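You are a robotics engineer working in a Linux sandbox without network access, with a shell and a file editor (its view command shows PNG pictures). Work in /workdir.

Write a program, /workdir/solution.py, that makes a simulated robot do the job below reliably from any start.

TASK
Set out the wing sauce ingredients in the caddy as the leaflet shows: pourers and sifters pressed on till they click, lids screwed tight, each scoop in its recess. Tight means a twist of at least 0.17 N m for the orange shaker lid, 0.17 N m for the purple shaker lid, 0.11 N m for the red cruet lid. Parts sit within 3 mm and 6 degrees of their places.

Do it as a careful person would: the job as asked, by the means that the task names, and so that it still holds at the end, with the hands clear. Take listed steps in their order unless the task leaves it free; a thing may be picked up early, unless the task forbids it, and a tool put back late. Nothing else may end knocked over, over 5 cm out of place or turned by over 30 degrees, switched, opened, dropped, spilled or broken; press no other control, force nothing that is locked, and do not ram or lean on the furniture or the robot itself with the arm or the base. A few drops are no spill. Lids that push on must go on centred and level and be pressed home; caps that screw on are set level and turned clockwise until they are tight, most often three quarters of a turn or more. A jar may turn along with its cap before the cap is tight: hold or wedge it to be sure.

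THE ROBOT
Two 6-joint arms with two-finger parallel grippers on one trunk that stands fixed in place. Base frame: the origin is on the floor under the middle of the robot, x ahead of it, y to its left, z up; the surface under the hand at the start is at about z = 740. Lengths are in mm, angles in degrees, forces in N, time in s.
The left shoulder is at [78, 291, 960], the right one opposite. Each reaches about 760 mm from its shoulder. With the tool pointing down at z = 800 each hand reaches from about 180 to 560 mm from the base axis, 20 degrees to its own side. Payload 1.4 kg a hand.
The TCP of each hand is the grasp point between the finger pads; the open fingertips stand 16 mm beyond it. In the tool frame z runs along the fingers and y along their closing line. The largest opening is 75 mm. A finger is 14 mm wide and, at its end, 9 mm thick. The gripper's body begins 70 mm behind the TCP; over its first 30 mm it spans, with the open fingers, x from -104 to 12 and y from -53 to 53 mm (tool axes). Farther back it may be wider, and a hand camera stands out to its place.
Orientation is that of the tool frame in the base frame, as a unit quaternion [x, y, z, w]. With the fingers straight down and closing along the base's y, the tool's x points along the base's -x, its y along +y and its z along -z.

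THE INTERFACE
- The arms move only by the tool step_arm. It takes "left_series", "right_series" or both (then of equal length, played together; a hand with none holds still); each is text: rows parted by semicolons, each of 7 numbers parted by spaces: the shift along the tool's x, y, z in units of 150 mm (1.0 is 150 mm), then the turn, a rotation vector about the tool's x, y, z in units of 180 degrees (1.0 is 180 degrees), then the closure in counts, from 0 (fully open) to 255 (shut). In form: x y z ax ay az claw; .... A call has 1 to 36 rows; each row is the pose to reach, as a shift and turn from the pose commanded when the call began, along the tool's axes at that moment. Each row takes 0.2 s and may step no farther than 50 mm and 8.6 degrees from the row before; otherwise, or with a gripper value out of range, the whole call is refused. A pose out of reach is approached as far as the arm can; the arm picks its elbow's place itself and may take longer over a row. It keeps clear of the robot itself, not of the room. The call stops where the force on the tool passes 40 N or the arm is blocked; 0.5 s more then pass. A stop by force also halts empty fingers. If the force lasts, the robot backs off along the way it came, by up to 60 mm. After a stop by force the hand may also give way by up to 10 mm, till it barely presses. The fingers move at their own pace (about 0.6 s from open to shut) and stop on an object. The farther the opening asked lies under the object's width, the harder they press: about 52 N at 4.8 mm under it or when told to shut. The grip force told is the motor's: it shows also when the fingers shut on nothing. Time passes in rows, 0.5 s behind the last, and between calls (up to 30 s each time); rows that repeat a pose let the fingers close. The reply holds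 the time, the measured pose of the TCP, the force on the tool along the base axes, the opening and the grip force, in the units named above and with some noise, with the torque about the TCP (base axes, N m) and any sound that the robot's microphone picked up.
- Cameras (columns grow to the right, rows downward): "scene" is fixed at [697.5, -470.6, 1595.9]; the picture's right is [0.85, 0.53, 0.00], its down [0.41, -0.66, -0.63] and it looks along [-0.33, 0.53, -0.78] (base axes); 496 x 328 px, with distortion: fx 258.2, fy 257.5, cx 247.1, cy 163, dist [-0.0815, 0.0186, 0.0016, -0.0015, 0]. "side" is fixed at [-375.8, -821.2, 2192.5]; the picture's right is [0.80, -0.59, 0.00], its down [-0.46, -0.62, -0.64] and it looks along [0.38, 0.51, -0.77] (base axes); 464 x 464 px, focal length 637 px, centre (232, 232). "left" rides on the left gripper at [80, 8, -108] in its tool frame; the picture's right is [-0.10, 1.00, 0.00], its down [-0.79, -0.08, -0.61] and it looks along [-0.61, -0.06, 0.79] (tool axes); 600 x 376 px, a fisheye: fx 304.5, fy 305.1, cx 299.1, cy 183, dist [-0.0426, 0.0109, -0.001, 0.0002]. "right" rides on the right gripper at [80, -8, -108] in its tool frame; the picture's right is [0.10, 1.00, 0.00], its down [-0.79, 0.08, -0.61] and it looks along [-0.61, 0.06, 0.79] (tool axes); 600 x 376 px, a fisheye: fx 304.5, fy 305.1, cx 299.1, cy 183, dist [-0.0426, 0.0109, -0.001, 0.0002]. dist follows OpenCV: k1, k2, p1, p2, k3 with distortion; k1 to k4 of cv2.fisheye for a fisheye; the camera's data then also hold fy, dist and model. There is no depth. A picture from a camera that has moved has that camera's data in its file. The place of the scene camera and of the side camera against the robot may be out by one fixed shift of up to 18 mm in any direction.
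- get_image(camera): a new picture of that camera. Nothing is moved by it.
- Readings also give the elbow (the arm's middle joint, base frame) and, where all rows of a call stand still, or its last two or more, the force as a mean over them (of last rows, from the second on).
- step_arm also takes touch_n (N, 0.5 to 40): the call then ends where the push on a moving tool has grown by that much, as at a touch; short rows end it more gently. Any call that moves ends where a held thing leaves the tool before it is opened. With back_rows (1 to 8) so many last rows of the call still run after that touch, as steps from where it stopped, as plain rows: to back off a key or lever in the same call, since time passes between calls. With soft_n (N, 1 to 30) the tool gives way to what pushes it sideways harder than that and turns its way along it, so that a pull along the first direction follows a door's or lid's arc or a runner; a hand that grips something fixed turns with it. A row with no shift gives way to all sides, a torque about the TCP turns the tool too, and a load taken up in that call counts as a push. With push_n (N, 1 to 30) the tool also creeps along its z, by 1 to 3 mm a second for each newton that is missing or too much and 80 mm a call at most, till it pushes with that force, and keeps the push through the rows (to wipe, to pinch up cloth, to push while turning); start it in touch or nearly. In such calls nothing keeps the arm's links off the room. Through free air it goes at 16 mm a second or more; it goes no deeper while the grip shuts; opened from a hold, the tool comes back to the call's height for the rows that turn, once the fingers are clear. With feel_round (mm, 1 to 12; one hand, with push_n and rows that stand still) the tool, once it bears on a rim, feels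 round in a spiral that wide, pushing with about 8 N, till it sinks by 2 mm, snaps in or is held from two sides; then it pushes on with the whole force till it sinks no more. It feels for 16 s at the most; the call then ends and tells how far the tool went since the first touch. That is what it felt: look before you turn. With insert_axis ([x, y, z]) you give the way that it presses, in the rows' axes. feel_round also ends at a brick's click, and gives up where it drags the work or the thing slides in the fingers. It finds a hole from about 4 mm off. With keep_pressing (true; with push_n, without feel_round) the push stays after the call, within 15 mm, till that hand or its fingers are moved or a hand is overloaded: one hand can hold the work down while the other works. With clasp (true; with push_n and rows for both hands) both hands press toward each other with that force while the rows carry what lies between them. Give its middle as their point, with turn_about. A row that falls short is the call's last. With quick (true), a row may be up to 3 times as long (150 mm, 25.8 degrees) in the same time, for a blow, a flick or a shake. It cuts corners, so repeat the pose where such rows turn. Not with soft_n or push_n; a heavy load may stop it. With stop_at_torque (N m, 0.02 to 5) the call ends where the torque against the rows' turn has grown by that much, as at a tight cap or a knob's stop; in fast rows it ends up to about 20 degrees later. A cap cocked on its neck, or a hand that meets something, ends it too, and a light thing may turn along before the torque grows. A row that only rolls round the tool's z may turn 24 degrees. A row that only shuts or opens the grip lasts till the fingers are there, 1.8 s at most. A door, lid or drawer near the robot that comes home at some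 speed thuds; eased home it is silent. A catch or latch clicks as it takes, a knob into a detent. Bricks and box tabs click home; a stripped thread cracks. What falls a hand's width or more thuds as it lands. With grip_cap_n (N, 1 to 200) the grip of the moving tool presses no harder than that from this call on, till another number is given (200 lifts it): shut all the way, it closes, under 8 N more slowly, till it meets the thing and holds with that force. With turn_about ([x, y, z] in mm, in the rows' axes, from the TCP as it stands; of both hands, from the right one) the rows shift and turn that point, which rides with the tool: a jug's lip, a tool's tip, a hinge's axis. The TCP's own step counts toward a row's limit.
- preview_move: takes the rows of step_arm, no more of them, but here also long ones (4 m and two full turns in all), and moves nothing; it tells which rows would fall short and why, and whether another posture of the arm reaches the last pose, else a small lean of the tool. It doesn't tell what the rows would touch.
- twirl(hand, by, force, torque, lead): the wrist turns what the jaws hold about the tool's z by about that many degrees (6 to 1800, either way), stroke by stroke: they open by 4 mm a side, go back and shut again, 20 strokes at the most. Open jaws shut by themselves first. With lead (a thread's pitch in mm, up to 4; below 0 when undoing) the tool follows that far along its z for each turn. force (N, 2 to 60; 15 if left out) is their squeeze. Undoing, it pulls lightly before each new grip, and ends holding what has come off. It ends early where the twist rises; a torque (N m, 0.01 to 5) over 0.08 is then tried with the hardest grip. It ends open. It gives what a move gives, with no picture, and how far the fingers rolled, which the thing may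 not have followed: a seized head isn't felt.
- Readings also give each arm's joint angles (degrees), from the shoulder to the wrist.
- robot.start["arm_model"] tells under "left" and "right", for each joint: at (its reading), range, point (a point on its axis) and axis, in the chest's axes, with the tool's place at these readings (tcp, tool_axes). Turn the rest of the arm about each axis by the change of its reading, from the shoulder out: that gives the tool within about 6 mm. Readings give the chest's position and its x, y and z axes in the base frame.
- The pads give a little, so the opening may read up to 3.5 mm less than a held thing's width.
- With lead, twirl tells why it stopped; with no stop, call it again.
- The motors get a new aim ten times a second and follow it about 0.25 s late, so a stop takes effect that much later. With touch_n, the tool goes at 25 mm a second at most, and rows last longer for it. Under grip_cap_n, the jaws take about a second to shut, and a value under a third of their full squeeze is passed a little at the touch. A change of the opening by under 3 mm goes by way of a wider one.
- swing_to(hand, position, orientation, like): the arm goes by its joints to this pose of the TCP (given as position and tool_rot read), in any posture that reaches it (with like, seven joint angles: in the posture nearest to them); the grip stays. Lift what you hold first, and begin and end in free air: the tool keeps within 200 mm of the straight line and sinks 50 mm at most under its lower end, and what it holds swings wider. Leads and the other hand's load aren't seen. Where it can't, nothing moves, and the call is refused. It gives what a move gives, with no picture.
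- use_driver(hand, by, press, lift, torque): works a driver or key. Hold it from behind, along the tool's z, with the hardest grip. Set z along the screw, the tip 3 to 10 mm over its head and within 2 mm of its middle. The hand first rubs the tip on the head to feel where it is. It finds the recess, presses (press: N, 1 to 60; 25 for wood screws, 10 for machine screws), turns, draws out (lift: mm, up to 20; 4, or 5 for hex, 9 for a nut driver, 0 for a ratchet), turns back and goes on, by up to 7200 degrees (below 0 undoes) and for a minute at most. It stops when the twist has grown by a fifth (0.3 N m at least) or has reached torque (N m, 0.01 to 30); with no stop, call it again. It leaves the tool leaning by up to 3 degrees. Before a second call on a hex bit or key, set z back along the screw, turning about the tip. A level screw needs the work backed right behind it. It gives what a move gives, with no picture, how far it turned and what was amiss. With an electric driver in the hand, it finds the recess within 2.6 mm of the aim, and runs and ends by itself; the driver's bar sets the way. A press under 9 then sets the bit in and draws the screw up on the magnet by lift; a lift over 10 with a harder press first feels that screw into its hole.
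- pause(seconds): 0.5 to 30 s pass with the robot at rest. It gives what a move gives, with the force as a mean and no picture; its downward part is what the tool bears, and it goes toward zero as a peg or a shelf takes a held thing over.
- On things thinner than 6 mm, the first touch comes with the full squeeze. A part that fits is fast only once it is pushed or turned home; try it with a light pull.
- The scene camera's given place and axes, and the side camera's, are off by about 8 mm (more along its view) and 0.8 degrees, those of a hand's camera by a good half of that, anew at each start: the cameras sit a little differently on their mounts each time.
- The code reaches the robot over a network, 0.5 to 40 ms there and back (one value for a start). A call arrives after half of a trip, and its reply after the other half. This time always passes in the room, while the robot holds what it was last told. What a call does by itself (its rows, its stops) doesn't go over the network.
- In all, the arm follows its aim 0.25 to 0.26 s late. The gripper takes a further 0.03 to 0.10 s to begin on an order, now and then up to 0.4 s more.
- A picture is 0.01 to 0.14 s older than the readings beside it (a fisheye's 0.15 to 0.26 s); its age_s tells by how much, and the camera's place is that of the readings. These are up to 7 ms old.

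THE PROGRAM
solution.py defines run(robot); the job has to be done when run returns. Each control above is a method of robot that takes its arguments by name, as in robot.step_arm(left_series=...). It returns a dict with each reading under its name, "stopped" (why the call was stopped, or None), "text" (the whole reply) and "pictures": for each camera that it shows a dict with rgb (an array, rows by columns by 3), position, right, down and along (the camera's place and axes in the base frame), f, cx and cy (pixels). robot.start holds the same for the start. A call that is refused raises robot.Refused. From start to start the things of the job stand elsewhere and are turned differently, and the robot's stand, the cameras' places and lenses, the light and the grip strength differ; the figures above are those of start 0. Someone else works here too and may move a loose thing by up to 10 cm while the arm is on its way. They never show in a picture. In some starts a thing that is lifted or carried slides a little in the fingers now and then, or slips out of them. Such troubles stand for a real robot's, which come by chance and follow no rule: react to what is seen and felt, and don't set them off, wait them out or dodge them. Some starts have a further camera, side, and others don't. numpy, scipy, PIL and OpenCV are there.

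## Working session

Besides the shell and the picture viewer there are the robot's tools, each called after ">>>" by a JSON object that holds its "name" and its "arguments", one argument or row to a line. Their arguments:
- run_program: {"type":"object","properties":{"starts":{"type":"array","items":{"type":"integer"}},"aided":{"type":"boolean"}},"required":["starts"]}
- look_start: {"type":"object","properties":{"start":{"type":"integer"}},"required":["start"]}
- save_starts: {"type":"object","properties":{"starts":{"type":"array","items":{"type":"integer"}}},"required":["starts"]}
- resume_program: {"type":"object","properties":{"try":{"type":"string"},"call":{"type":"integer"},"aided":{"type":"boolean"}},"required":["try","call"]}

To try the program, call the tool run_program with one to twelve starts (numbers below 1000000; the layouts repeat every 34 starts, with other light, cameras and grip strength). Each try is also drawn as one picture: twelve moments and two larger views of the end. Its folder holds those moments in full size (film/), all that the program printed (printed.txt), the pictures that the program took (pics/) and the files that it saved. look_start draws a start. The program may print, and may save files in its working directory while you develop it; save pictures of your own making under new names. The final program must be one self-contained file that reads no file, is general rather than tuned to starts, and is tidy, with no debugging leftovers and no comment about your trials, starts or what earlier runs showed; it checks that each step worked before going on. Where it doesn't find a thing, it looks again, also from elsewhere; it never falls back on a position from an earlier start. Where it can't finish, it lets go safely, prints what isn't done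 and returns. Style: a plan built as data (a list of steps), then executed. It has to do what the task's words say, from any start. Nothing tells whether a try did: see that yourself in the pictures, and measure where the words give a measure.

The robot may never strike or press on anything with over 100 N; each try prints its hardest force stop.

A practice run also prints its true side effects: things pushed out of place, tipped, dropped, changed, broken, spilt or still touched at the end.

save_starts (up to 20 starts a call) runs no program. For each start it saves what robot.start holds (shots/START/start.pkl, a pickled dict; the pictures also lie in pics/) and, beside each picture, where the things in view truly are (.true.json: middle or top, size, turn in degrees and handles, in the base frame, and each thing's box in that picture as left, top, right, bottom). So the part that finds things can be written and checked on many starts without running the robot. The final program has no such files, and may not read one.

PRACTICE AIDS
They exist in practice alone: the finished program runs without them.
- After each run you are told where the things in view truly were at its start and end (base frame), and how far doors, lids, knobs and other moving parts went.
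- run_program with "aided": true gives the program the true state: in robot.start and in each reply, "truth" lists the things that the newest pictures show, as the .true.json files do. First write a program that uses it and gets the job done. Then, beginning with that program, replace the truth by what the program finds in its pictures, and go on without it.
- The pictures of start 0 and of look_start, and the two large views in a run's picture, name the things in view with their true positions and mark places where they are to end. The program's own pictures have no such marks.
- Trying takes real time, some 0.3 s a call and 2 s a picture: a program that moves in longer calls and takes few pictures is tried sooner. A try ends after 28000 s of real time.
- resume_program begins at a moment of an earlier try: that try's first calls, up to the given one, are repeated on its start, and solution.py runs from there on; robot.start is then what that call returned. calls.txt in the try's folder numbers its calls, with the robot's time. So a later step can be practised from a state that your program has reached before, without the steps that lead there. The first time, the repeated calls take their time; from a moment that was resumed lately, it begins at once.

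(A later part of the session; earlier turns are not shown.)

```bash
cd /workdir && cat src/07_crew* src/10_plan*
```

```text
# ---------------------------------------------------------------------------- moving and looking

CADDY_CORNERS = np.array([[x, y, DECK_Z] for x in (-150, 0, 150) for y in (-100, 100)], float)
GLIMPSE = 0.12
VIEW_NOISE = np.diag(np.square([0.5, 0.5, 0.5, 0.1, 0.1, 0.1]))


class Crew:
    """The two arms, of which one works while the other waits aside, and what they know of the room."""

    def __init__(self, robot):
        self.calibration = Calibration()
        self.room = Room(self.calibration)
        self.arms = {hand: Arm(robot, hand, self.calibration) for hand in SIDE}
        self.rng = np.random.default_rng(0)
        self.parked, self.surveyed, self.bamboo, self.failures = set(), False, {}, {}
        self.arm, self.held, self.goal, self.caddy_lost = self.arms["right"], None, None, False

    def gaps(self, obstacles, tools):
        """For each pose, how far the hand and its load are from the obstacles, the robot's body and its limits."""
        arm = self.arm
        opening = max(arm.opening, 75 * (1 - arm.closure / 255))
        load = block_balls(self.held.kind.solids, self.held.frame) if self.held else NO_LOAD
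        return np.array([clearance(arm.hand, tools, np.vstack([hand_balls(opening), load]), obstacles),
                         body_clearance(self.calibration, arm.hand, tools, opening, load),
                         15 + 2 * reach_margin(self.calibration, arm.hand, tools)])

    def go(self, tool, high=False):
        """Takes the hand, with what it carries, to a pose by a free way; if high, over all that may stand about."""
        arm, filled = self.arm, self.held is not None and self.held.kind.family == "bottle"
        gaps = partial(self.gaps, self.room.overhead() if high or not self.surveyed else self.room.obstacles())
        self.goal = arm.hand, tool
        for boldness in range(3) if reach_margin(self.calibration, arm.hand, tool) > -7 else ():
            way = Roadmap(arm.hand, np.array([arm.tool, tool]), gaps, filled, boldness).route()
            if way is not None:
                self.parked.discard(arm.hand)
                return arm.move(way, 140 if filled else 200)
        raise Setback("there is no free way")

    def back_off(self):
        """Takes the hand a short straight way clear of what it may have touched."""
        arm, obstacles = self.arm, self.room.obstacles()
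        home = unit((shoulder(arm.hand) - arm.tool[:3, 3]) * [1, 1, 0])
        for way in (40 * UP, 20 * UP, 30 * UP + 20 * home, (25, 0, 30), 25 * home, (30, 0, 0)):
            tools = np.concatenate([[arm.tool], between(arm.tool, shift(*way) @ arm.tool, 8)])
            margins = self.gaps(obstacles, tools)
            if (margins > np.minimum(margins[:, :1] - 2, 8)).all():
                with suppress(Setback):
                    arm.move(tools[1:], 60)
                    break
        arm.moved = False

    def check_hold(self):
        if self.held is not None and abs(self.arm.opening - self.held.width) > 4:
            raise Setback("it slipped out of the fingers")

    def park(self, hand):
        if hand not in self.parked:
            self.arm, heading = self.arms[hand], 63 * SIDE[hand]
            self.go(tool_pose(shoulder(hand) + rz(heading) @ [250, 0, 40], heading, 0))
            self.parked.add(hand)

    def use(self, hand):
        for other in SIDE:
            if other != hand:
                self.park(other)
        self.arm = self.arms[hand]
        return self.arm

    def viewpoints(self):
        """Poses high over the table, drawn by chance, and where each puts the camera."""
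        hand = self.arm.hand
        stances = self.rng.uniform([170, -130, 890, -85, -25], [620, 680, 1120, 85, 45], (2500, 5))
        tools = tools_of(hand, stances * [1, SIDE[hand], 1, 1, 1])
        tools = tools[reach_margin(self.calibration, hand, tools) > 4]
        tools = tools[clearance(hand, tools, hand_balls(75), self.room.overhead()) > 30]
        tools = tools[body_clearance(self.calibration, hand, tools, 75) > 25]
        return tools, tools @ self.calibration.mount[hand]

    def look_from(self, tool):
        """A picture from this pose, or from as far as the hand gets."""
        self.arm.closure = 0
        try:
            self.go(tool, high=self.arm.tool[2, 3] > TABLE_Z + TALLEST + 30)
        except Setback:
            self.back_off()
        return self.arm.look()

    def see_caddy(self, shot, hidden=None):
        """Corrects the calibration by the caddy in a picture; gives the fit if it shows."""
        view, covariance = self.calibration.expect(shot)
        fit = locate(shot, caddy_edges, view, covariance + VIEW_NOISE, hidden)
        shot.caddy_absent = fit.seen > 0.3 and fit.support < 0.4
        if fit.support < 0.56 or fit.seen < 0.08 or fit.surprise > 5:
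            return None
        self.calibration.update(shot, fit)
        shot.camera = self.calibration.camera(shot.hand, shot.joints, shot.play)
        return fit

    def calibrate(self, sightings):
        """Looks at the caddy from postures that differ widely, and adds what it sees to the sightings."""
        arm, (tools, cameras) = self.arm, self.viewpoints()
        joints, shots, count = joints_for(arm.hand, tools), [], 0
        middle = table_points(60)[norm(table_points(60)[:, :2] - [420, 110]) < 260]
        while count < 6:
            if len(shots) == 14:
                raise Setback("the caddy is not in sight")
            shown = arm.lens.quality(apply(self.room.caddy, CADDY_CORNERS) if sightings else middle, cameras)
            shown = np.minimum(shown, 0.7).mean(1)
            novelty = np.min([norm((joints - shot.joints) * [2, 1, 1, 1, 1, 0.7]) for shot in shots] or [shown], 0)
            shot = self.look_from(tools[np.argmax(novelty * (shown > 0.85 * shown.max()))])
            shots.append(shot)
            fit = (count >= 2 and self.see_caddy(shot)) or find_caddy(shot)
            if fit is not None:
                count += 1
                sightings.append((shot, fit))
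                self.calibration.start_over(sightings)
        self.calibration.mount[arm.hand] = find_mount(shots)
        cover_gripper(arm.lens, self.calibration.mount[arm.hand])
        self.bring_up_to_date(shots)
        self.bamboo[arm.hand] = bamboo_colour(shots, self.room.caddy)
        return shots

    def bring_up_to_date(self, shots):
        for shot in shots:
            shot.camera = self.calibration.camera(shot.hand, shot.joints, shot.play)
            shot.bamboo = self.bamboo.get(shot.hand)
            cover_gripper(shot, self.calibration.mount[shot.hand])

    def scan(self, hand, points, shots, most):
        """Takes more pictures with a hand, till each of the points shows well in two."""
        arm, (tools, cameras) = self.use(hand), self.viewpoints()
        shown, chosen = np.minimum(arm.lens.quality(points, cameras), 0.7), []
        best = np.sort([np.zeros(len(points))] * 2 + [np.minimum(shot.quality(points), 0.7) for shot in shots], 0)[-2:]
        for _ in range(most):
            gains = (np.maximum(np.sqrt(shown) - np.sqrt(best[1]), 0) + 0.4 * np.maximum(shown - best[0], 0)).mean(1)
            if chosen and gains.max() < 0.015:
                break
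            chosen.append(gains.argmax())
            best = np.sort(np.vstack([best, shown[chosen[-1]]]), 0)[-2:]
        more = [self.look_from(tools[k]) for k in sorted(chosen, key=lambda k: SIDE[hand] * tools[k, 1, 3])]
        self.bring_up_to_date(more)
        return more

    def open_table(self, hand, beyond=0):
        """Points on a hand's half of the table round the caddy, but not on it."""
        points = table_points(30)
        ahead, aside = (points - self.room.caddy[:3, 3])[:, :2].T * [[1], [SIDE[hand]]]
        off_caddy = CADDY_BLOCKS[0].distance(apply(inverse(self.room.caddy), points)) > 0
        return points[off_caddy & (np.abs(ahead - 45) < 265 + beyond) & (aside > -30) & (aside < 530 + beyond)]

    def survey(self):
        """Calibrates both arms and finds all that stands on the table."""
        sightings, shots = [], []
        for hand in ("right", "left"):
            self.use(hand)
            shots += self.calibrate(sightings)
            self.bring_up_to_date(shots)
            shots += self.scan(hand, self.open_table(hand), shots, 6)
        find_furniture(self.room, shots)
        doubtful = find_things(self.room, list(KINDS), shots, False)
        for hand in ("left", "right") * 2:
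            unfurnished = len(self.room.trays) < 2 or self.room.leaflet is None
            if doubtful or unfurnished:
                shots += self.scan(hand, self.open_table(hand, 100), [], 4)
                if unfurnished:
                    find_furniture(self.room, shots)
                doubtful = find_things(self.room, doubtful, shots, True)
        self.surveyed = True

    def search(self, name, seat):
        """Looks for a thing anew: round where it was last missed, on its seat if that is near, then all over."""
        room, points, hands, tours, leads = self.room, table_points(25), list(SIDE), [], []
        for last in room.missed_at(name)[-1:]:
            hands.sort(key=lambda hand: norm(shoulder(hand) - last))
            tours = [(hands[0], points[norm((points - last)[:, :2]) < far], 3) for far in (130, 250)]
        for hand, area, most in tours + [(hand, self.open_table(hand, 100), 6) for hand in hands]:
            shots = self.scan(hand, area, [], most)
            leads = sorted(leads + fresh_leads(room, name, shots), key=lambda lead: -lead[0])
            if leads and leads[0][0] > LIKELY:
                break
            if find_on_seat(room, name, seat, shots):
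                return
        if not leads:
            raise Impasse("it is nowhere in sight")
        room.put(name, leads[0][1])

    def cover(self, shot, name=""):
        """What hides the thing of this name in a picture; without a name, what hides the caddy."""
        more = [(raised(self.room.caddy, -1.5), block) for block in CADDY_BLOCKS] + self.room.rims() if name else []
        if self.held is not None and self.held.kind.name != name:
            more += [(self.arm.tool @ self.held.frame, block) for block in self.held.kind.solids]
        return self.room.cover(shot, [name], more)

    def look(self):
        """A picture by the hand at work, with the calibration corrected by the caddy in it."""
        shot = self.arm.look()
        hidden = self.cover(shot)
        if self.see_caddy(shot, hidden) is None and shot.quality(apply(self.room.caddy, CADDY_CORNERS)).max() > 0.3:
            before = self.calibration.covariance
            self.calibration.loosen(6, 2)
            if self.see_caddy(shot, hidden) is None:
                self.calibration.covariance = before
                if shot.caddy_absent and not self.caddy_lost:
                    self.caddy_lost = True
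                    raise Setback("the caddy does not show where it should be")
        return shot

    def refind_caddy(self):
        """Looks at the caddy from above, wherever it has gone."""
        tools, cameras = self.viewpoints()
        shown = np.minimum(self.arm.lens.quality(apply(self.room.caddy, 1.4 * CADDY_CORNERS), cameras), 0.7).mean(1)
        for tool in tools[np.argsort(-shown)[:20:5]]:
            shot = self.look_from(tool)
            fit = self.see_caddy(shot, self.cover(shot))
            if fit is None and (fit := find_caddy(shot)) is not None:
                found = shot.camera @ fit.frame
                self.calibration.state[-3:] = *found[:2, 3], yaw_of(found)
                self.calibration.loosen(20, 5)
                fit = self.see_caddy(shot, self.cover(shot))
            if fit is not None:
                self.caddy_lost = False
                return
        raise Setback("the caddy is not in sight")

    def see(self, shot, track, base, doubt=None, turns=(0,)):
        return track.see(shot, base, self.cover(shot, track.kind.name), doubt, turns)


class Track:
    """A thing's pose in some frame of reference, refined picture by picture.

    A doubt holds four deviations: sideways, upward, in lean and in yaw.
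    """
    depth_noise, proof = 0.008, 0.08

    def __init__(self, name, frame, doubt):
        self.kind, self.frame, self.fallen = KINDS[name], frame, is_fallen(frame)
        self.covariance, self.shown, self.support = self.spread(doubt), 0.0, 0.0

    def spread(self, doubt):
        sideways, upward, lean, yaw = doubt
        if self.fallen:
            return np.diag(np.square([sideways, upward, sideways, lean, yaw, 0.01]))
        return np.diag(np.square([sideways, sideways, upward, lean, lean, yaw if self.kind.period else 0.01]))

    def see(self, shot, base, hidden, doubt=None, turns=(0,)):
        """Tells whether the picture shows the thing.

        With a doubt or a covariance, it may have moved by that much, after one of the turns. That
        is believed only where the picture clearly speaks for it.
        """
        view = inverse(shot.camera) @ base @ self.frame
        prior, slack = self.covariance + self.spread((0.3, 0.3, 0.1, 0.2)), self.spread((0.6, 0.6, 0.1, 0.5))
        fit = unmoved = locate(shot, self.kind.edges, view, prior + slack, hidden)
        if doubt is not None:
            wide, points = doubt if np.ndim(doubt) == 2 else self.spread(doubt), self.kind.rims(False).places
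            for turned in turns:
                other = locate(shot, self.kind.edges, view @ pose(rz(turned)), prior + wide, hidden)
                other = locate(shot, self.kind.edges, other.frame, 0.1 * wide + slack, hidden)
                apart = norm(shot.project(apply(other.frame, points)) - shot.project(apply(unmoved.frame, points)))
                if other.support > max(fit.support, unmoved.support + self.proof) and apart.mean() > 1.5:
                    fit = other
            prior = prior if fit is unmoved else prior + wide
        self.shown, self.support = fit.seen, fit.support
        if fit.support < max(0.48, 0.62 - 0.6 * fit.seen) or fit.seen < GLIMPSE:
            return False
        ray = np.r_[inverse(fit.frame)[:3, 3], 0, 0, 0]
        noise = np.linalg.inv(fit.information / 2 + np.eye(6) / 400) + self.depth_noise ** 2 * np.outer(ray, ray)
        gain = prior @ np.linalg.inv(prior + noise)
        self.frame = self.frame @ from_twist(gain @ twist(inverse(view) @ fit.frame))
        self.covariance = prior - gain @ prior
        self.covariance = (self.covariance + self.covariance.T) / 2
        return True


class Held(Track):
    """A thing between the fingers, kept in the tool's frame. Its size says little about its distance."""
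    depth_noise, proof = 0.03, 0.12

    def __init__(self, track, arm, hold, was_loose):
        super().__init__(track.kind.name, track.frame, (0.5, 0.3, 0.3, 2))
        self.origin, self.was_loose = track.frame, was_loose
        self.width, self.opening, self.rise = arm.opening, hold.opening, hold.rise
        self.frame, self.covariance = inverse(arm.tool) @ track.frame, self.covariance + track.covariance
        self.frame[1, 3] -= apply(self.frame, hold.point)[1]

    def sliding(self):
        """How the thing may slide between the pads, as a covariance."""
        tool = inverse(self.frame)
        (x, y, z), pivot = tool[:3, :3].T, apply(tool, GRIP_POINT)
        ways = np.array([np.r_[x, 0, 0, 0], np.r_[z, 0, 0, 0], np.r_[np.radians(1) * np.cross(pivot, y), y]])
        ways *= [[2.5], [2.5], [8]] if self.kind.family == "scoop" else 5
        return ways.T @ ways
# ---------------------------------------------------------------------------- the plan


@dataclass(frozen=True)
class Step:
    """Seats a thing at a place in its host's frame (the caddy's, without a host).

    Stages keep the leaflet's order; within one, the order is free. entry is the way from the rim
    down to the seat, twist the least that a lid has to be tightened with, in N m.
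    """
    stage: int
    action: object
    name: str
    place: tuple
    entry: float
    host: str = ""
    twist: float = 0.0

    @property
    def exacting(self):
        """Whether the thing has to be held quite true to go onto its seat."""
        return KINDS[self.name].family != "bottle"

    def seat(self, seated):
        return (seated[self.host] if self.host else pose()) @ shift(*self.place)


PLAN = [
    Step(1, set_in, "soy cruet", (COLUMNS[0], WELL_Y, 10), 23.8),
    Step(1, set_in, "vinegar cruet", (COLUMNS[1], WELL_Y, 10), 23.8),
    Step(1, set_in, "ginger shaker", (COLUMNS[2], WELL_Y, 10), 23.8),
    Step(1, set_in, "garlic shaker", (COLUMNS[3], WELL_Y, 10), 23.8),
    Step(1, set_in, "maple cruet", (COLUMNS[4], WELL_Y, 10), 23.8),
    Step(2, press_on, "blue pourer", (0, 0, 111.5), 10.5, "soy cruet"),
    Step(2, press_on, "beige pourer", (0, 0, 115.5), 10.5, "vinegar cruet"),
    Step(3, press_on, "yellow sifter", (0, 0, 81.3), 6.7, "ginger shaker"),
    Step(3, press_on, "white sifter", (0, 0, 87.3), 6.7, "garlic shaker"),
    Step(4, screw_on, "red cruet lid", (0, 0, 116.4), 11.6, "maple cruet", 0.11),
    Step(4, screw_on, "purple shaker lid", (0, 0, -3.3), 12.4, "white sifter", 0.17),
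    Step(4, screw_on, "orange shaker lid", (0, 0, -3.3), 12.4, "yellow sifter", 0.17),
    Step(5, set_in, "half tablespoon scoop", (COLUMNS[1], BOWL_Y, 13), 5),
    Step(5, set_in, "half teaspoon scoop", (COLUMNS[2], BOWL_Y, 13), 5),
    Step(5, set_in, "teaspoon scoop", (COLUMNS[3], BOWL_Y, 13), 5),
    Step(5, set_in, "tablespoon scoop", (COLUMNS[4], BOWL_Y, 13), 5),
]


def seats_of(steps):
    """Where these steps' things end, in the caddy's frame."""
    seats = {}
    for step in PLAN:
        seats[step.name] = step.seat(seats)
    return {step.name: seats[step.name] for step in steps}


def effort(room, step):
    """What it takes to grip a step's thing where it is, and to hold it at its seat; HOPELESS at the most."""
    here, seat = room.frames().get(step.name), room.caddy @ seats_of(PLAN)[step.name]
    return np.minimum([HOPELESS if here is None else hold_costs(room, step.name, here).min(),
                       hold_costs(room, step.name, seat, step.exacting).min()], HOPELESS)


def most_urgent(room, steps):
    """A step whose thing has gone astray, or the one that would suffer most by waiting for the others."""
    def regret(step):
        later = room.imagine(seats_of([other for other in steps if other is not step]))
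        return (effort(later, step) - effort(room, step)).sum()
    steps = [step for step in steps if step.name not in room.frames()] or steps
    return max(steps, key=regret) if len(steps) > 1 else steps[0]


def at_its_turn(room, step):
    """The room as it will be when a step's stage begins."""
    return room.imagine(seats_of([other for other in PLAN if other.stage < step.stage]))


def arrange(room):
    """The plan for this room: only where the bottles would bar a recess do the scoops behind them go first."""
    efforts = {step: (effort(room, step)[1], effort(at_its_turn(room, step), step)[1])
               for step in PLAN if KINDS[step.name].family == "scoop"}
    if not any(now < later == HOPELESS for now, later in efforts.values()):
        return list(PLAN)
    early = [step for step, (now, later) in efforts.items() if later > now + DETOUR]
    return [replace(step, stage=0) for step in early] + [step for step in PLAN if step not in early]


def bring_forward(crew, step):
    """Moves a thing to where it can wait, if the things of earlier stages would shut it in."""
    room, later = crew.room, at_its_turn(crew.room, step)
    if step.name in room.loose and effort(later, step)[0] > effort(room, step)[0] + DETOUR:
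        move_on(crew, step.name, hold_costs(later, step.name, room.caddy @ seats_of(PLAN)[step.name], True), later)


def persist(crew, subject, action, tries=4):
    """Tries an action till it works, keeping away from the poses that failed; tells whether it did."""
    crew.room.barred = crew.failures.setdefault(subject, [])
    for _ in range(tries):
        try:
            crew.goal = None
            if crew.caddy_lost:
                crew.refind_caddy()
            action()
            return True
        except MISHAPS as setback:
            print(f"{subject}: {setback}")
            recover(crew)
            if crew.goal is not None:
                crew.room.barred.append(crew.goal)
            put_away(crew)
            if isinstance(setback, Impasse):
                break
    return False


def look_over(crew, left):
    """Looks at the scoops, which nothing holds in place; those that are off their seats come back onto the list."""
    room = crew.room
    hand = min(SIDE, key=lambda hand: norm(shoulder(hand) - room.caddy[:3, 3]))
    shots = crew.scan(hand, apply(room.caddy, [[block.x, block.y, DECK_Z] for block in RECESSES]), [], 3)
    shots = [shot for shot in shots if crew.see_caddy(shot, crew.cover(shot))]
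    for step in PLAN:
        if KINDS[step.name].family == "scoop" and step.name not in [other.name for other in left]:
            seat = step.seat(room.seated)
            misses = np.array([check_seat(crew, shot, step.name, seat)[0] for shot in shots])
            if (misses > 5).any() and not (misses <= 5).any():
                print(f"{step.name}: it has not stayed in its recess")
                room.lose(step.name, apply(room.caddy, seat[:3, 3]))
                left.append(step)


def work(crew, left, stage):
    """One round through a stage; takes the steps that are done off the list."""
    undone = [step.name for step in left]
    steps = [step for step in left if step.stage == stage and step.host not in undone]
    while steps:
        step = most_urgent(crew.room, steps)
        steps.remove(step)
        if persist(crew, step.name, partial(step.action, crew, step)):
            left.remove(step)
        if not steps and all(other.stage <= stage for other in left):
            persist(crew, "scoops", partial(look_over, crew, left))


def carry_out(crew, left):
    """Each stage gets two rounds before the next begins; what is left then gets two more."""
    if not crew.surveyed:
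        if not persist(crew, "survey", crew.survey, 3):
            return
        left[:] = arrange(crew.room)
    for step in left:
        if step.stage > 1 and not crew.room.seated:
            persist(crew, step.name, partial(bring_forward, crew, step), 3)
    for stage in 2 * sorted(2 * list(range(PLAN[-1].stage + 1))):
        work(crew, left, stage)


def run(robot):
    crew, left = Crew(robot), list(PLAN)
    try:
        carry_out(crew, left)
        for hand in SIDE:
            persist(crew, f"{hand} hand", partial(crew.park, hand))
    except MISHAPS as trouble:
        print(f"Stopping: {trouble}")
    print("Not done: " + ", ".join(step.name for step in left) if left else "The caddy is set out.")
```

```bash
cd /workdir && cat src/04_arm* src/08_holds*
```

```text
# ---------------------------------------------------------------------------- arms

CALL_ROWS = 36
STIFFNESS = np.radians([80.0, 80.0, 80.0, 10.0, 10.0, 10.0])
FRICTION = np.array([0.13, 0.28, 0.22, 0.16, 0.16, 0.16])
GRIP_POINT = np.array([0.0, 0.0, 9.0])


class Setback(Exception):
    """Something did not go as planned."""


class Impasse(Setback):
    """A setback that another try is unlikely to mend."""


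MISHAPS = Setback, np.linalg.LinAlgError


class Arm:
    """Moves one arm. Poses are true ones: the calibration turns them into readings and back.

    The joints are soft springs, so the commands lead them by what friction, the load and any
    wanted push ask for.
    """

    def __init__(self, robot, hand, calibration):
        self.robot, self.hand, self.calibration = robot, hand, calibration
        self.closure, self.weight, self.heard, self.stop, self.moved = 0, 0.0, "", None, False
        self.play, self.joints = np.zeros(6), None
        self.read(robot.start)
        self.command = self.joints
        self.lens = Shot(robot.start["pictures"][hand], hand)
        cover_gripper(self.lens, nominal_mount(hand))

    def read(self, reply):
        hand = self.hand
        reading = pose(Rotation.from_quat(reply[hand + "_tool_rot"]).as_matrix(), reply[hand + "_position"])
        self.opening = reply[hand + "_width"]
        self.force = np.array(reply.get(hand + "_mean force", reply[hand + "_contact_force"]), float)
        self.moment = np.array(reply[hand + "_moment"], float)
        self.heard += str(reply.get("heard", ""))
        self.pass_through(joints_for(hand, reading))

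    def pass_through(self, joints):
        """Keeps track of the side of its play on which each gear lies."""
        if self.joints is not None:
            self.play = np.clip(self.play + (joints - self.joints) / 0.25, -1, 1)
        self.joints = joints

    @property
    def tool(self):
        return self.calibration.tool(self.hand, self.joints, self.play)

    @property
    def push(self):
        """How hard the tool, or what it holds, bears down."""
        return self.force[2] + self.weight

    def joints_at(self, tools):
        joints = self.calibration.readings(self.hand, tools)
        for _ in range(2):
            play = np.clip(self.play + (joints - self.joints) / 0.25, -1, 1)
            joints = self.calibration.readings(self.hand, tools, joints, play)
        if not ((joints > JOINT_LOW + [0, 0, 17, 0, 0, 0]) & (joints < JOINT_HIGH)).all():
            raise Setback("a pose is out of reach")
        return joints

    def lead(self, joints, push=0.0):
        """The lead that carries the load and bears down by push."""
        tools = forward(self.hand, joints[..., None, :] + np.vstack([np.zeros(6), 1e-3 * np.eye(6)]))[0]
        heights = apply(tools, GRIP_POINT)[..., 2] / 1000
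        return (heights[..., 1:] - heights[..., :1]) * (self.weight - push) / np.radians(1e-3) / STIFFNESS

    def send(self, rows):
        """Runs through rows of joint commands; tells whether all of them were run."""
        rows = np.clip(rows, JOINT_LOW, JOINT_HIGH)
        for first in range(0, len(rows), CALL_ROWS):
            part = rows[first:first + CALL_ROWS]
            steps = twist(inverse(forward(self.hand, self.command)[0]) @ forward(self.hand, part)[0])
            series = "; ".join(" ".join(f"{v:.6f}" for v in step / np.repeat([150, 180], 3)) + f" {self.closure}"
                               for step in steps)
            try:
                reply = self.robot.step_arm(**{self.hand + "_series": series})
            except self.robot.Refused as refusal:
                raise Setback(str(refusal)) from refusal
            short = [key for key in reply if key.startswith(self.hand + " hand out")]
            self.stop = reply["stopped"] or (short[0] if short else None)
            self.read(reply)
            self.command, self.moved = part[-1], True
            if self.stop:
                self.command = self.joints + (0 if "measured" in self.stop else self.lead(self.joints))
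                return False
        return True

    def pace(self, rows, speed, start):
        """Rows along a way through the joints: at most speed mm a second, eased at both ends."""
        rows = np.vstack([start, rows])
        tools = forward(self.hand, rows)[0]
        steps = twist(inverse(tools[:-1]) @ tools[1:])
        turning = min(7.0, 1.5 + speed / 25)
        lengths = np.max([norm(steps[:, :3]) / (0.2 * speed), norm(steps[:, 3:]) / turning,
                          np.abs(np.diff(rows, axis=0)).max(1) / 10], 0)
        way = np.r_[0, np.cumsum(lengths + 1e-6)]
        count = int(np.ceil(way[-1] + min(2, way[-1])))
        shares = np.minimum(np.minimum(np.arange(1, count + 1), np.arange(count, 0, -1)), 3)
        marks = way[-1] * np.cumsum(shares) / shares.sum()
        return np.stack([np.interp(marks, way, column) for column in rows.T], -1)

    def drive(self, way, speed, push=0.0, rest=0):
        """Takes the joints along a way; push is reached during its first rows."""
        way = self.pace(way, speed, self.joints)
        rub, rubs = np.zeros(6), []
        for step in np.diff(np.vstack([self.joints, way]), axis=0):
            rub = np.clip(rub + step / 0.08, -1, 1)
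            rubs.append(rub)
        leads, before = self.lead(way, push), self.command - self.joints
        blend = np.minimum(np.arange(1, len(way) + 1) / min(len(way), 3), 1)[:, None]
        rows = np.vstack([self.command, way + before + blend * (leads - before) + FRICTION * rubs])
        tools = forward(self.hand, rows)[0]
        strides = twist(inverse(tools[:-1]) @ tools[1:])
        counts = np.ceil(np.maximum(norm(strides[:, :3]) / 46, norm(strides[:, 3:]) / 8) + 1e-9).astype(int)
        rows = np.vstack([np.linspace(a, b, n + 1)[1:] for a, b, n in zip(rows, rows[1:], counts)] + [rows[-1]] * rest)
        play = self.play
        whole = self.send(rows)
        if whole and len(way) > 8:
            for step in np.diff(way, axis=0):
                play = np.clip(play + step / 0.25, -1, 1)
            self.play = play
        return whole

    def move(self, tools, speed=200.0):
        """Through free air; learns from where the arm came to rest."""
        way = self.joints_at(tools)
        if not self.drive(way, speed, rest=2):
            raise Setback(self.stop)
        miss = self.joints - way[-1]
        off = forward(self.hand, self.joints)[0][:3, 3] - forward(self.hand, way[-1])[0][:3, 3]
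        pressed = (self.force + self.weight * UP) @ unit(off)
        if abs(self.push) > 5 or (norm(off) > 6 and pressed > 4):
            raise Setback("the hand met something")
        self.command = self.command + np.clip(miss - 0.65 * np.clip(miss, -0.4, 0.4), -1.5, 1.5)

    def slide(self, tool, speed=80.0):
        self.move(between(self.tool, tool, 8), speed)

    def bear(self, tool, push, speed=30.0):
        """Toward a pose at which the tool is to bear on something."""
        return self.drive(self.joints_at(between(self.tool, tool, 4)), speed, push, rest=3)

    def settle(self, tool, within=0.8, point=GRIP_POINT, tries=6):
        """Comes to a pose; what counts is how far a point of the tool's frame is off, sideways above all."""
        for _ in range(tries):
            if norm((apply(self.tool, point) - apply(tool, point)) * [1, 1, 0.6]) < within:
                break
            self.slide(tool, 50)

    def stir(self, tool, pivot, radius, swing, push):
        """Rubs round a pose in a widening spiral, swinging about an upright, so that a part finds its hole."""
        count = np.arange(1, 37)
        growth = (0.25 + 0.75 * count / 32) * (count <= 32)
        circles = rotate(rz(45 * count), [radius, 0, 0]) * growth[:, None]
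        turns = rz(swing * growth * np.sin(count * np.pi / 6.4))
        way = self.joints_at(pose(turns, pivot + circles) @ shift(*-pivot) @ tool)
        self.send(way + self.lead(way, push))

    def strength(self):
        """The hardest push that the wrist can give here before the arm counts as blocked."""
        return 11.0 / np.abs(self.lead(self.joints, self.weight + 1.0)[3:5]).max()

    def aim_fingers(self, width):
        """The fingers go to this opening with the next move."""
        self.closure = int(np.clip(round(255 * (1 - width / 75)), 0, 255))

    def grip(self, width):
        self.aim_fingers(width)
        self.send(np.tile(self.command, (4, 1)))

    def grasp(self, width):
        """Shuts the fingers; tells whether they stop on something of this width."""
        self.grip(0)
        return -5 < self.opening - width < 2.5

    def come_to_rest(self):
        for _ in range(4):
            before = self.tool
            self.read(self.robot.pause(seconds=0.5))
            if norm(twist(inverse(before) @ self.tool)) < 1.0:
                break

    def look(self):
        self.come_to_rest()
        shot = Shot(self.robot.get_image(camera=self.hand)["pictures"][self.hand], self.hand, self.opening)
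        self.pass_through(shot.joints)
        shot.play = self.play
        shot.camera = self.calibration.camera(self.hand, shot.joints, shot.play)
        cover_gripper(shot, self.calibration.mount[self.hand])
        return shot
# ---------------------------------------------------------------------------- choosing holds

SIGHT_BALLS = np.array([[80 * part, 0, 9 - 117 * part, 10 - 6 * part] for part in (0.25, 0.4, 0.55, 0.7)])
DETOUR, HOPELESS = 2.5, 15.0


def grip_pose(point, heading, tilt):
    """The tool with its pads round the upright through a point, and its fingertips level with that point."""
    tool, lean = tool_pose(np.zeros(3), heading, tilt), np.radians(tilt)
    tool[..., :3, 3] = point + 7 * (np.cos(lean) + np.abs(np.sin(lean)))[..., None] * UP - apply(tool, GRIP_POINT)
    return tool


def least_gap(balls, obstacles):
    return min((block.distance(apply(inverse(frame), balls[:, :3])) - balls[:, 3]).min() for frame, block in obstacles)


@dataclass
class Hold:
    """One way to hold a thing: the tool's pose in its frame, how wide the hand opens for it, and how high it rises."""
    tool: np.ndarray
    point: np.ndarray
    width: float
    opening: float
    rise: float
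    dip: float


@lru_cache(maxsize=None)
class Holds:
    """Every way to hold a thing that stands, or has fallen. Holds that its symmetry makes alike share a group."""

    def __init__(self, kind, fallen):
        rows = np.array([(*grip.point, grip.width, grip.cost, grip.dip, tilt, heading)
                         for grip in ([kind.righting] if fallen else kind.grips)
                         for tilt in grip.tilts for heading in grip.headings], float)
        tools = grip_pose(rows[:, :3], rows[:, 7], rows[:, 6])
        fits = [least_gap(hand_balls(width + 1.2), [(inverse(tool), block) for block in kind.solids]) > -0.3
                for tool, width in zip(tools, rows[:, 3])]
        rows, self.tools = rows[fits], tools[fits]
        self.points, (self.widths, self.costs, self.dips) = rows[:, :3], rows[:, 3:6].T
        self.openings = self.widths + (16 if kind.family == "bottle" else 11)
        self.rises = kind.top - self.points[:, 2] + 25
        rows[:, 7] %= kind.period or 1
        self.groups = np.unique(rows, axis=0, return_inverse=True)[1].ravel()

    def __getitem__(self, index):
        columns = self.tools, self.points, self.widths, self.openings, self.rises, self.dips
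        return Hold(*(column[index] for column in columns))

    def leg(self, taking, leaving):
        """The cost of each hold (last axis) for taking the thing up at one place and leaving it at another."""
        best = np.full((self.groups.max() + 1,) + leaving.shape[:-1], np.inf)
        np.minimum.at(best, self.groups, leaving.T)
        return taking + best[self.groups].T


def strain(room, hand, tools, openings, skip, exacting=False, slack=0.0):
    """How awkward each tool pose is; infinite where the arm can't take it, even with this much slack."""
    reach = reach_margin(room.calibration, hand, np.array([tools, lifted(tools, 50)])).min(0)
    reach[np.abs(tools[:, 2, 1]) > 0.16] = -99
    costs, openings = np.full(len(tools), np.inf), np.broadcast_to(openings, len(tools))
    screens = room.things(skip) + [(room.caddy, CADDY_BLOCKS[1]), (pose(), PLATE)]
    for opening in np.unique(openings[reach > -3.5 - slack]):
        chosen = (reach > -3.5 - slack) & (openings == opening)
        able, balls = tools[chosen], hand_balls(opening, TIP_BALLS - [0, 5.5, 0, 0])
        tips = apply(able, balls[:2, :3])[..., 2].min() - balls[0, 3]
        steps = [(frame, block) for frame, block in room.floors() if frame[2, 3] + block.high > tips + 5]
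        gap = np.minimum(clearance(hand, able, balls, room.walls(skip) + steps, 25.0),
                         clearance(hand, able, balls[balls[:, 2] < 3.5], room.floors(), 25.0) + 2)
        body = body_clearance(room.calibration, hand, np.array([lifted(able, up) for up in (0, 32, 55)]), opening).min(0)
        sight = clearance(hand, able, SIGHT_BALLS, screens, 0.0)
        heading, tilt = stance_of(hand, able)[:, 3:].T
        costs[chosen] = (np.where(np.minimum(gap, body - 1) > 1 - slack, 50 / (np.maximum(gap, 0) + 2) ** 2, np.inf)
                         + 3 * (np.maximum(15 - body, 0) / 15) ** 2 + 1.5 * np.clip(-sight / 8, 0, 1)
                         + (np.maximum(6 - reach[chosen], 0) / 8) ** 2 + 0.3 * (heading / 90) ** 2
                         + (1.5 if exacting else 0.6) * ((tilt - 8) / 45) ** 2)
    for barred in (tool for barred_hand, tool in room.barred if barred_hand == hand):
        costs += 2 * np.exp(-(((tools - barred)[:, :3] / [0.6, 0.6, 0.6, 80]) ** 2).sum((1, 2)))
    return costs


def holds_on(room, name):
    return Holds(KINDS[name], room.has_fallen(name))


def hold_costs(room, name, frame, exacting=False, hands=SIDE, slack=0.0):
    """For each hand, the cost of each hold on a thing at this frame; exacting where it has to fit there."""
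    holds, skip = holds_on(room, name), [name] + room.stack(frame)
    return np.array([strain(room, hand, frame @ holds.tools, holds.openings, skip, exacting, slack)
                     + holds.costs * (5 if exacting else 1) for hand in hands])


def taking_costs(room, name, hands=SIDE):
    """The costs of the holds on a thing where it is; if none is free, the hand may brush what stands round it."""
    costs = partial(hold_costs, room, name, room.frames()[name], hands=hands)
    free = costs()
    return free if np.isfinite(free.min()) else costs(slack=2.5) + DETOUR


def free_spots(room, name, rng, for_long=False):
    """Frames at which a thing can wait: on the deck, on the trays, or where another one stood."""
    kind, walls = KINDS[name], room.walls([name]) + [(shift(45, 0, -60), PLATE)]
    recesses = [(room.caddy, block) for block in RECESSES]
    feet = np.vstack([replace(block, high=-1).outline(8)[0] for block in kind.solids if block.low == 0])
    areas = [apply(room.caddy, rng.uniform([-140, -70, 0], [140, -10, 0], (250, 3)))]
    if for_long and kind.family == "scoop":
        areas = [[]]
    areas += [apply(tray, rng.uniform([-130, -90, 0], [130, 90, 0], (60, 3))) for tray in room.trays]
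    if kind.family != "scoop" and room.vacated:
        areas.append(np.array(room.vacated))
    spots = []
    for places, most in zip(areas, (20, 10, 10, 6)):
        found = []
        for place in places:
            frame = pose(rz(rng.uniform(0, kind.period)), [*place[:2], room.level(place)])
            under = apply(frame, feet)
            if (len(found) < most and (room.level(under) == frame[2, 3]).all()
                    and least_gap(np.c_[under, np.zeros(len(under))], recesses) > 4
                    and least_gap(block_balls(kind.solids, frame), walls) > 10):
                found.append(frame)
        spots += found
    return spots


def choose_way(room, name, leaving, rng, later=None):
    """The cheapest (cost, hand, spot) to get a thing to where its holds cost this much.

    spot is where it has to be set down on the way, or None. With later, it waits there till the
    room is like that. A fallen thing is first stood up.
    """
    holds, taking, fallen = holds_on(room, name), taking_costs(room, name), room.has_fallen(name)
    direct = holds.leg(taking, leaving).min(1) + (np.inf if later or fallen else 0)
    best = direct.min(), list(SIDE)[direct.argmin()], None
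    for bearable in (2, 4, 6) if np.isfinite(taking.min()) else ():
        for spot in free_spots(room, name, rng, later is not None) if best[0] > DETOUR + bearable else ():
            there = hold_costs(room, name, spot)
            first = holds.leg(taking, there).min(1)
            cost = first.min() + DETOUR
            if cost < best[0] and not fallen:
                cost += holds.leg(hold_costs(later, name, spot) if later else there, leaving).min()
            if cost < best[0]:
                best = cost, list(SIDE)[first.argmin()], spot
    return best


def stroke_options(room, name, opening, slack):
    """Yields (cost, hand, tilt, first heading, last heading) for turning a seated lid clockwise."""
    frame = room.frames()[name]
    point = apply(frame, KINDS[name].grips[0].point)
    for hand in SIDE:
        headings = bearing(hand, point) + np.arange(-100, 101, 5)
        tools = grip_pose(point, *np.meshgrid(headings, TILTS)).reshape(-1, 4, 4)
        costs = strain(room, hand, tools, opening, room.stack(frame), True, slack).reshape(len(TILTS), -1)
        for span in (20, 30, 40, 60, 80, 100, 120):
            worst = sliding_window_view(costs, span // 5 + 1, 1).max(-1) + 80 / span
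            row, column = np.unravel_index(worst.argmin(), worst.shape)
            yield worst.min(), hand, TILTS[row], headings[column] + span, headings[column]


def choose_strokes(room, name):
    """The opening of the hand and the best strokes for a lid; where room is short, the hand opens less."""
    for spare, slack in ((11, 0.0), (7, 0.0), (7, 2.5)):
        opening = KINDS[name].grips[0].width + spare
        cost, *strokes = min(stroke_options(room, name, opening, slack))
        if np.isfinite(cost):
            return opening, *strokes
    raise Impasse("no hand can turn it")
```

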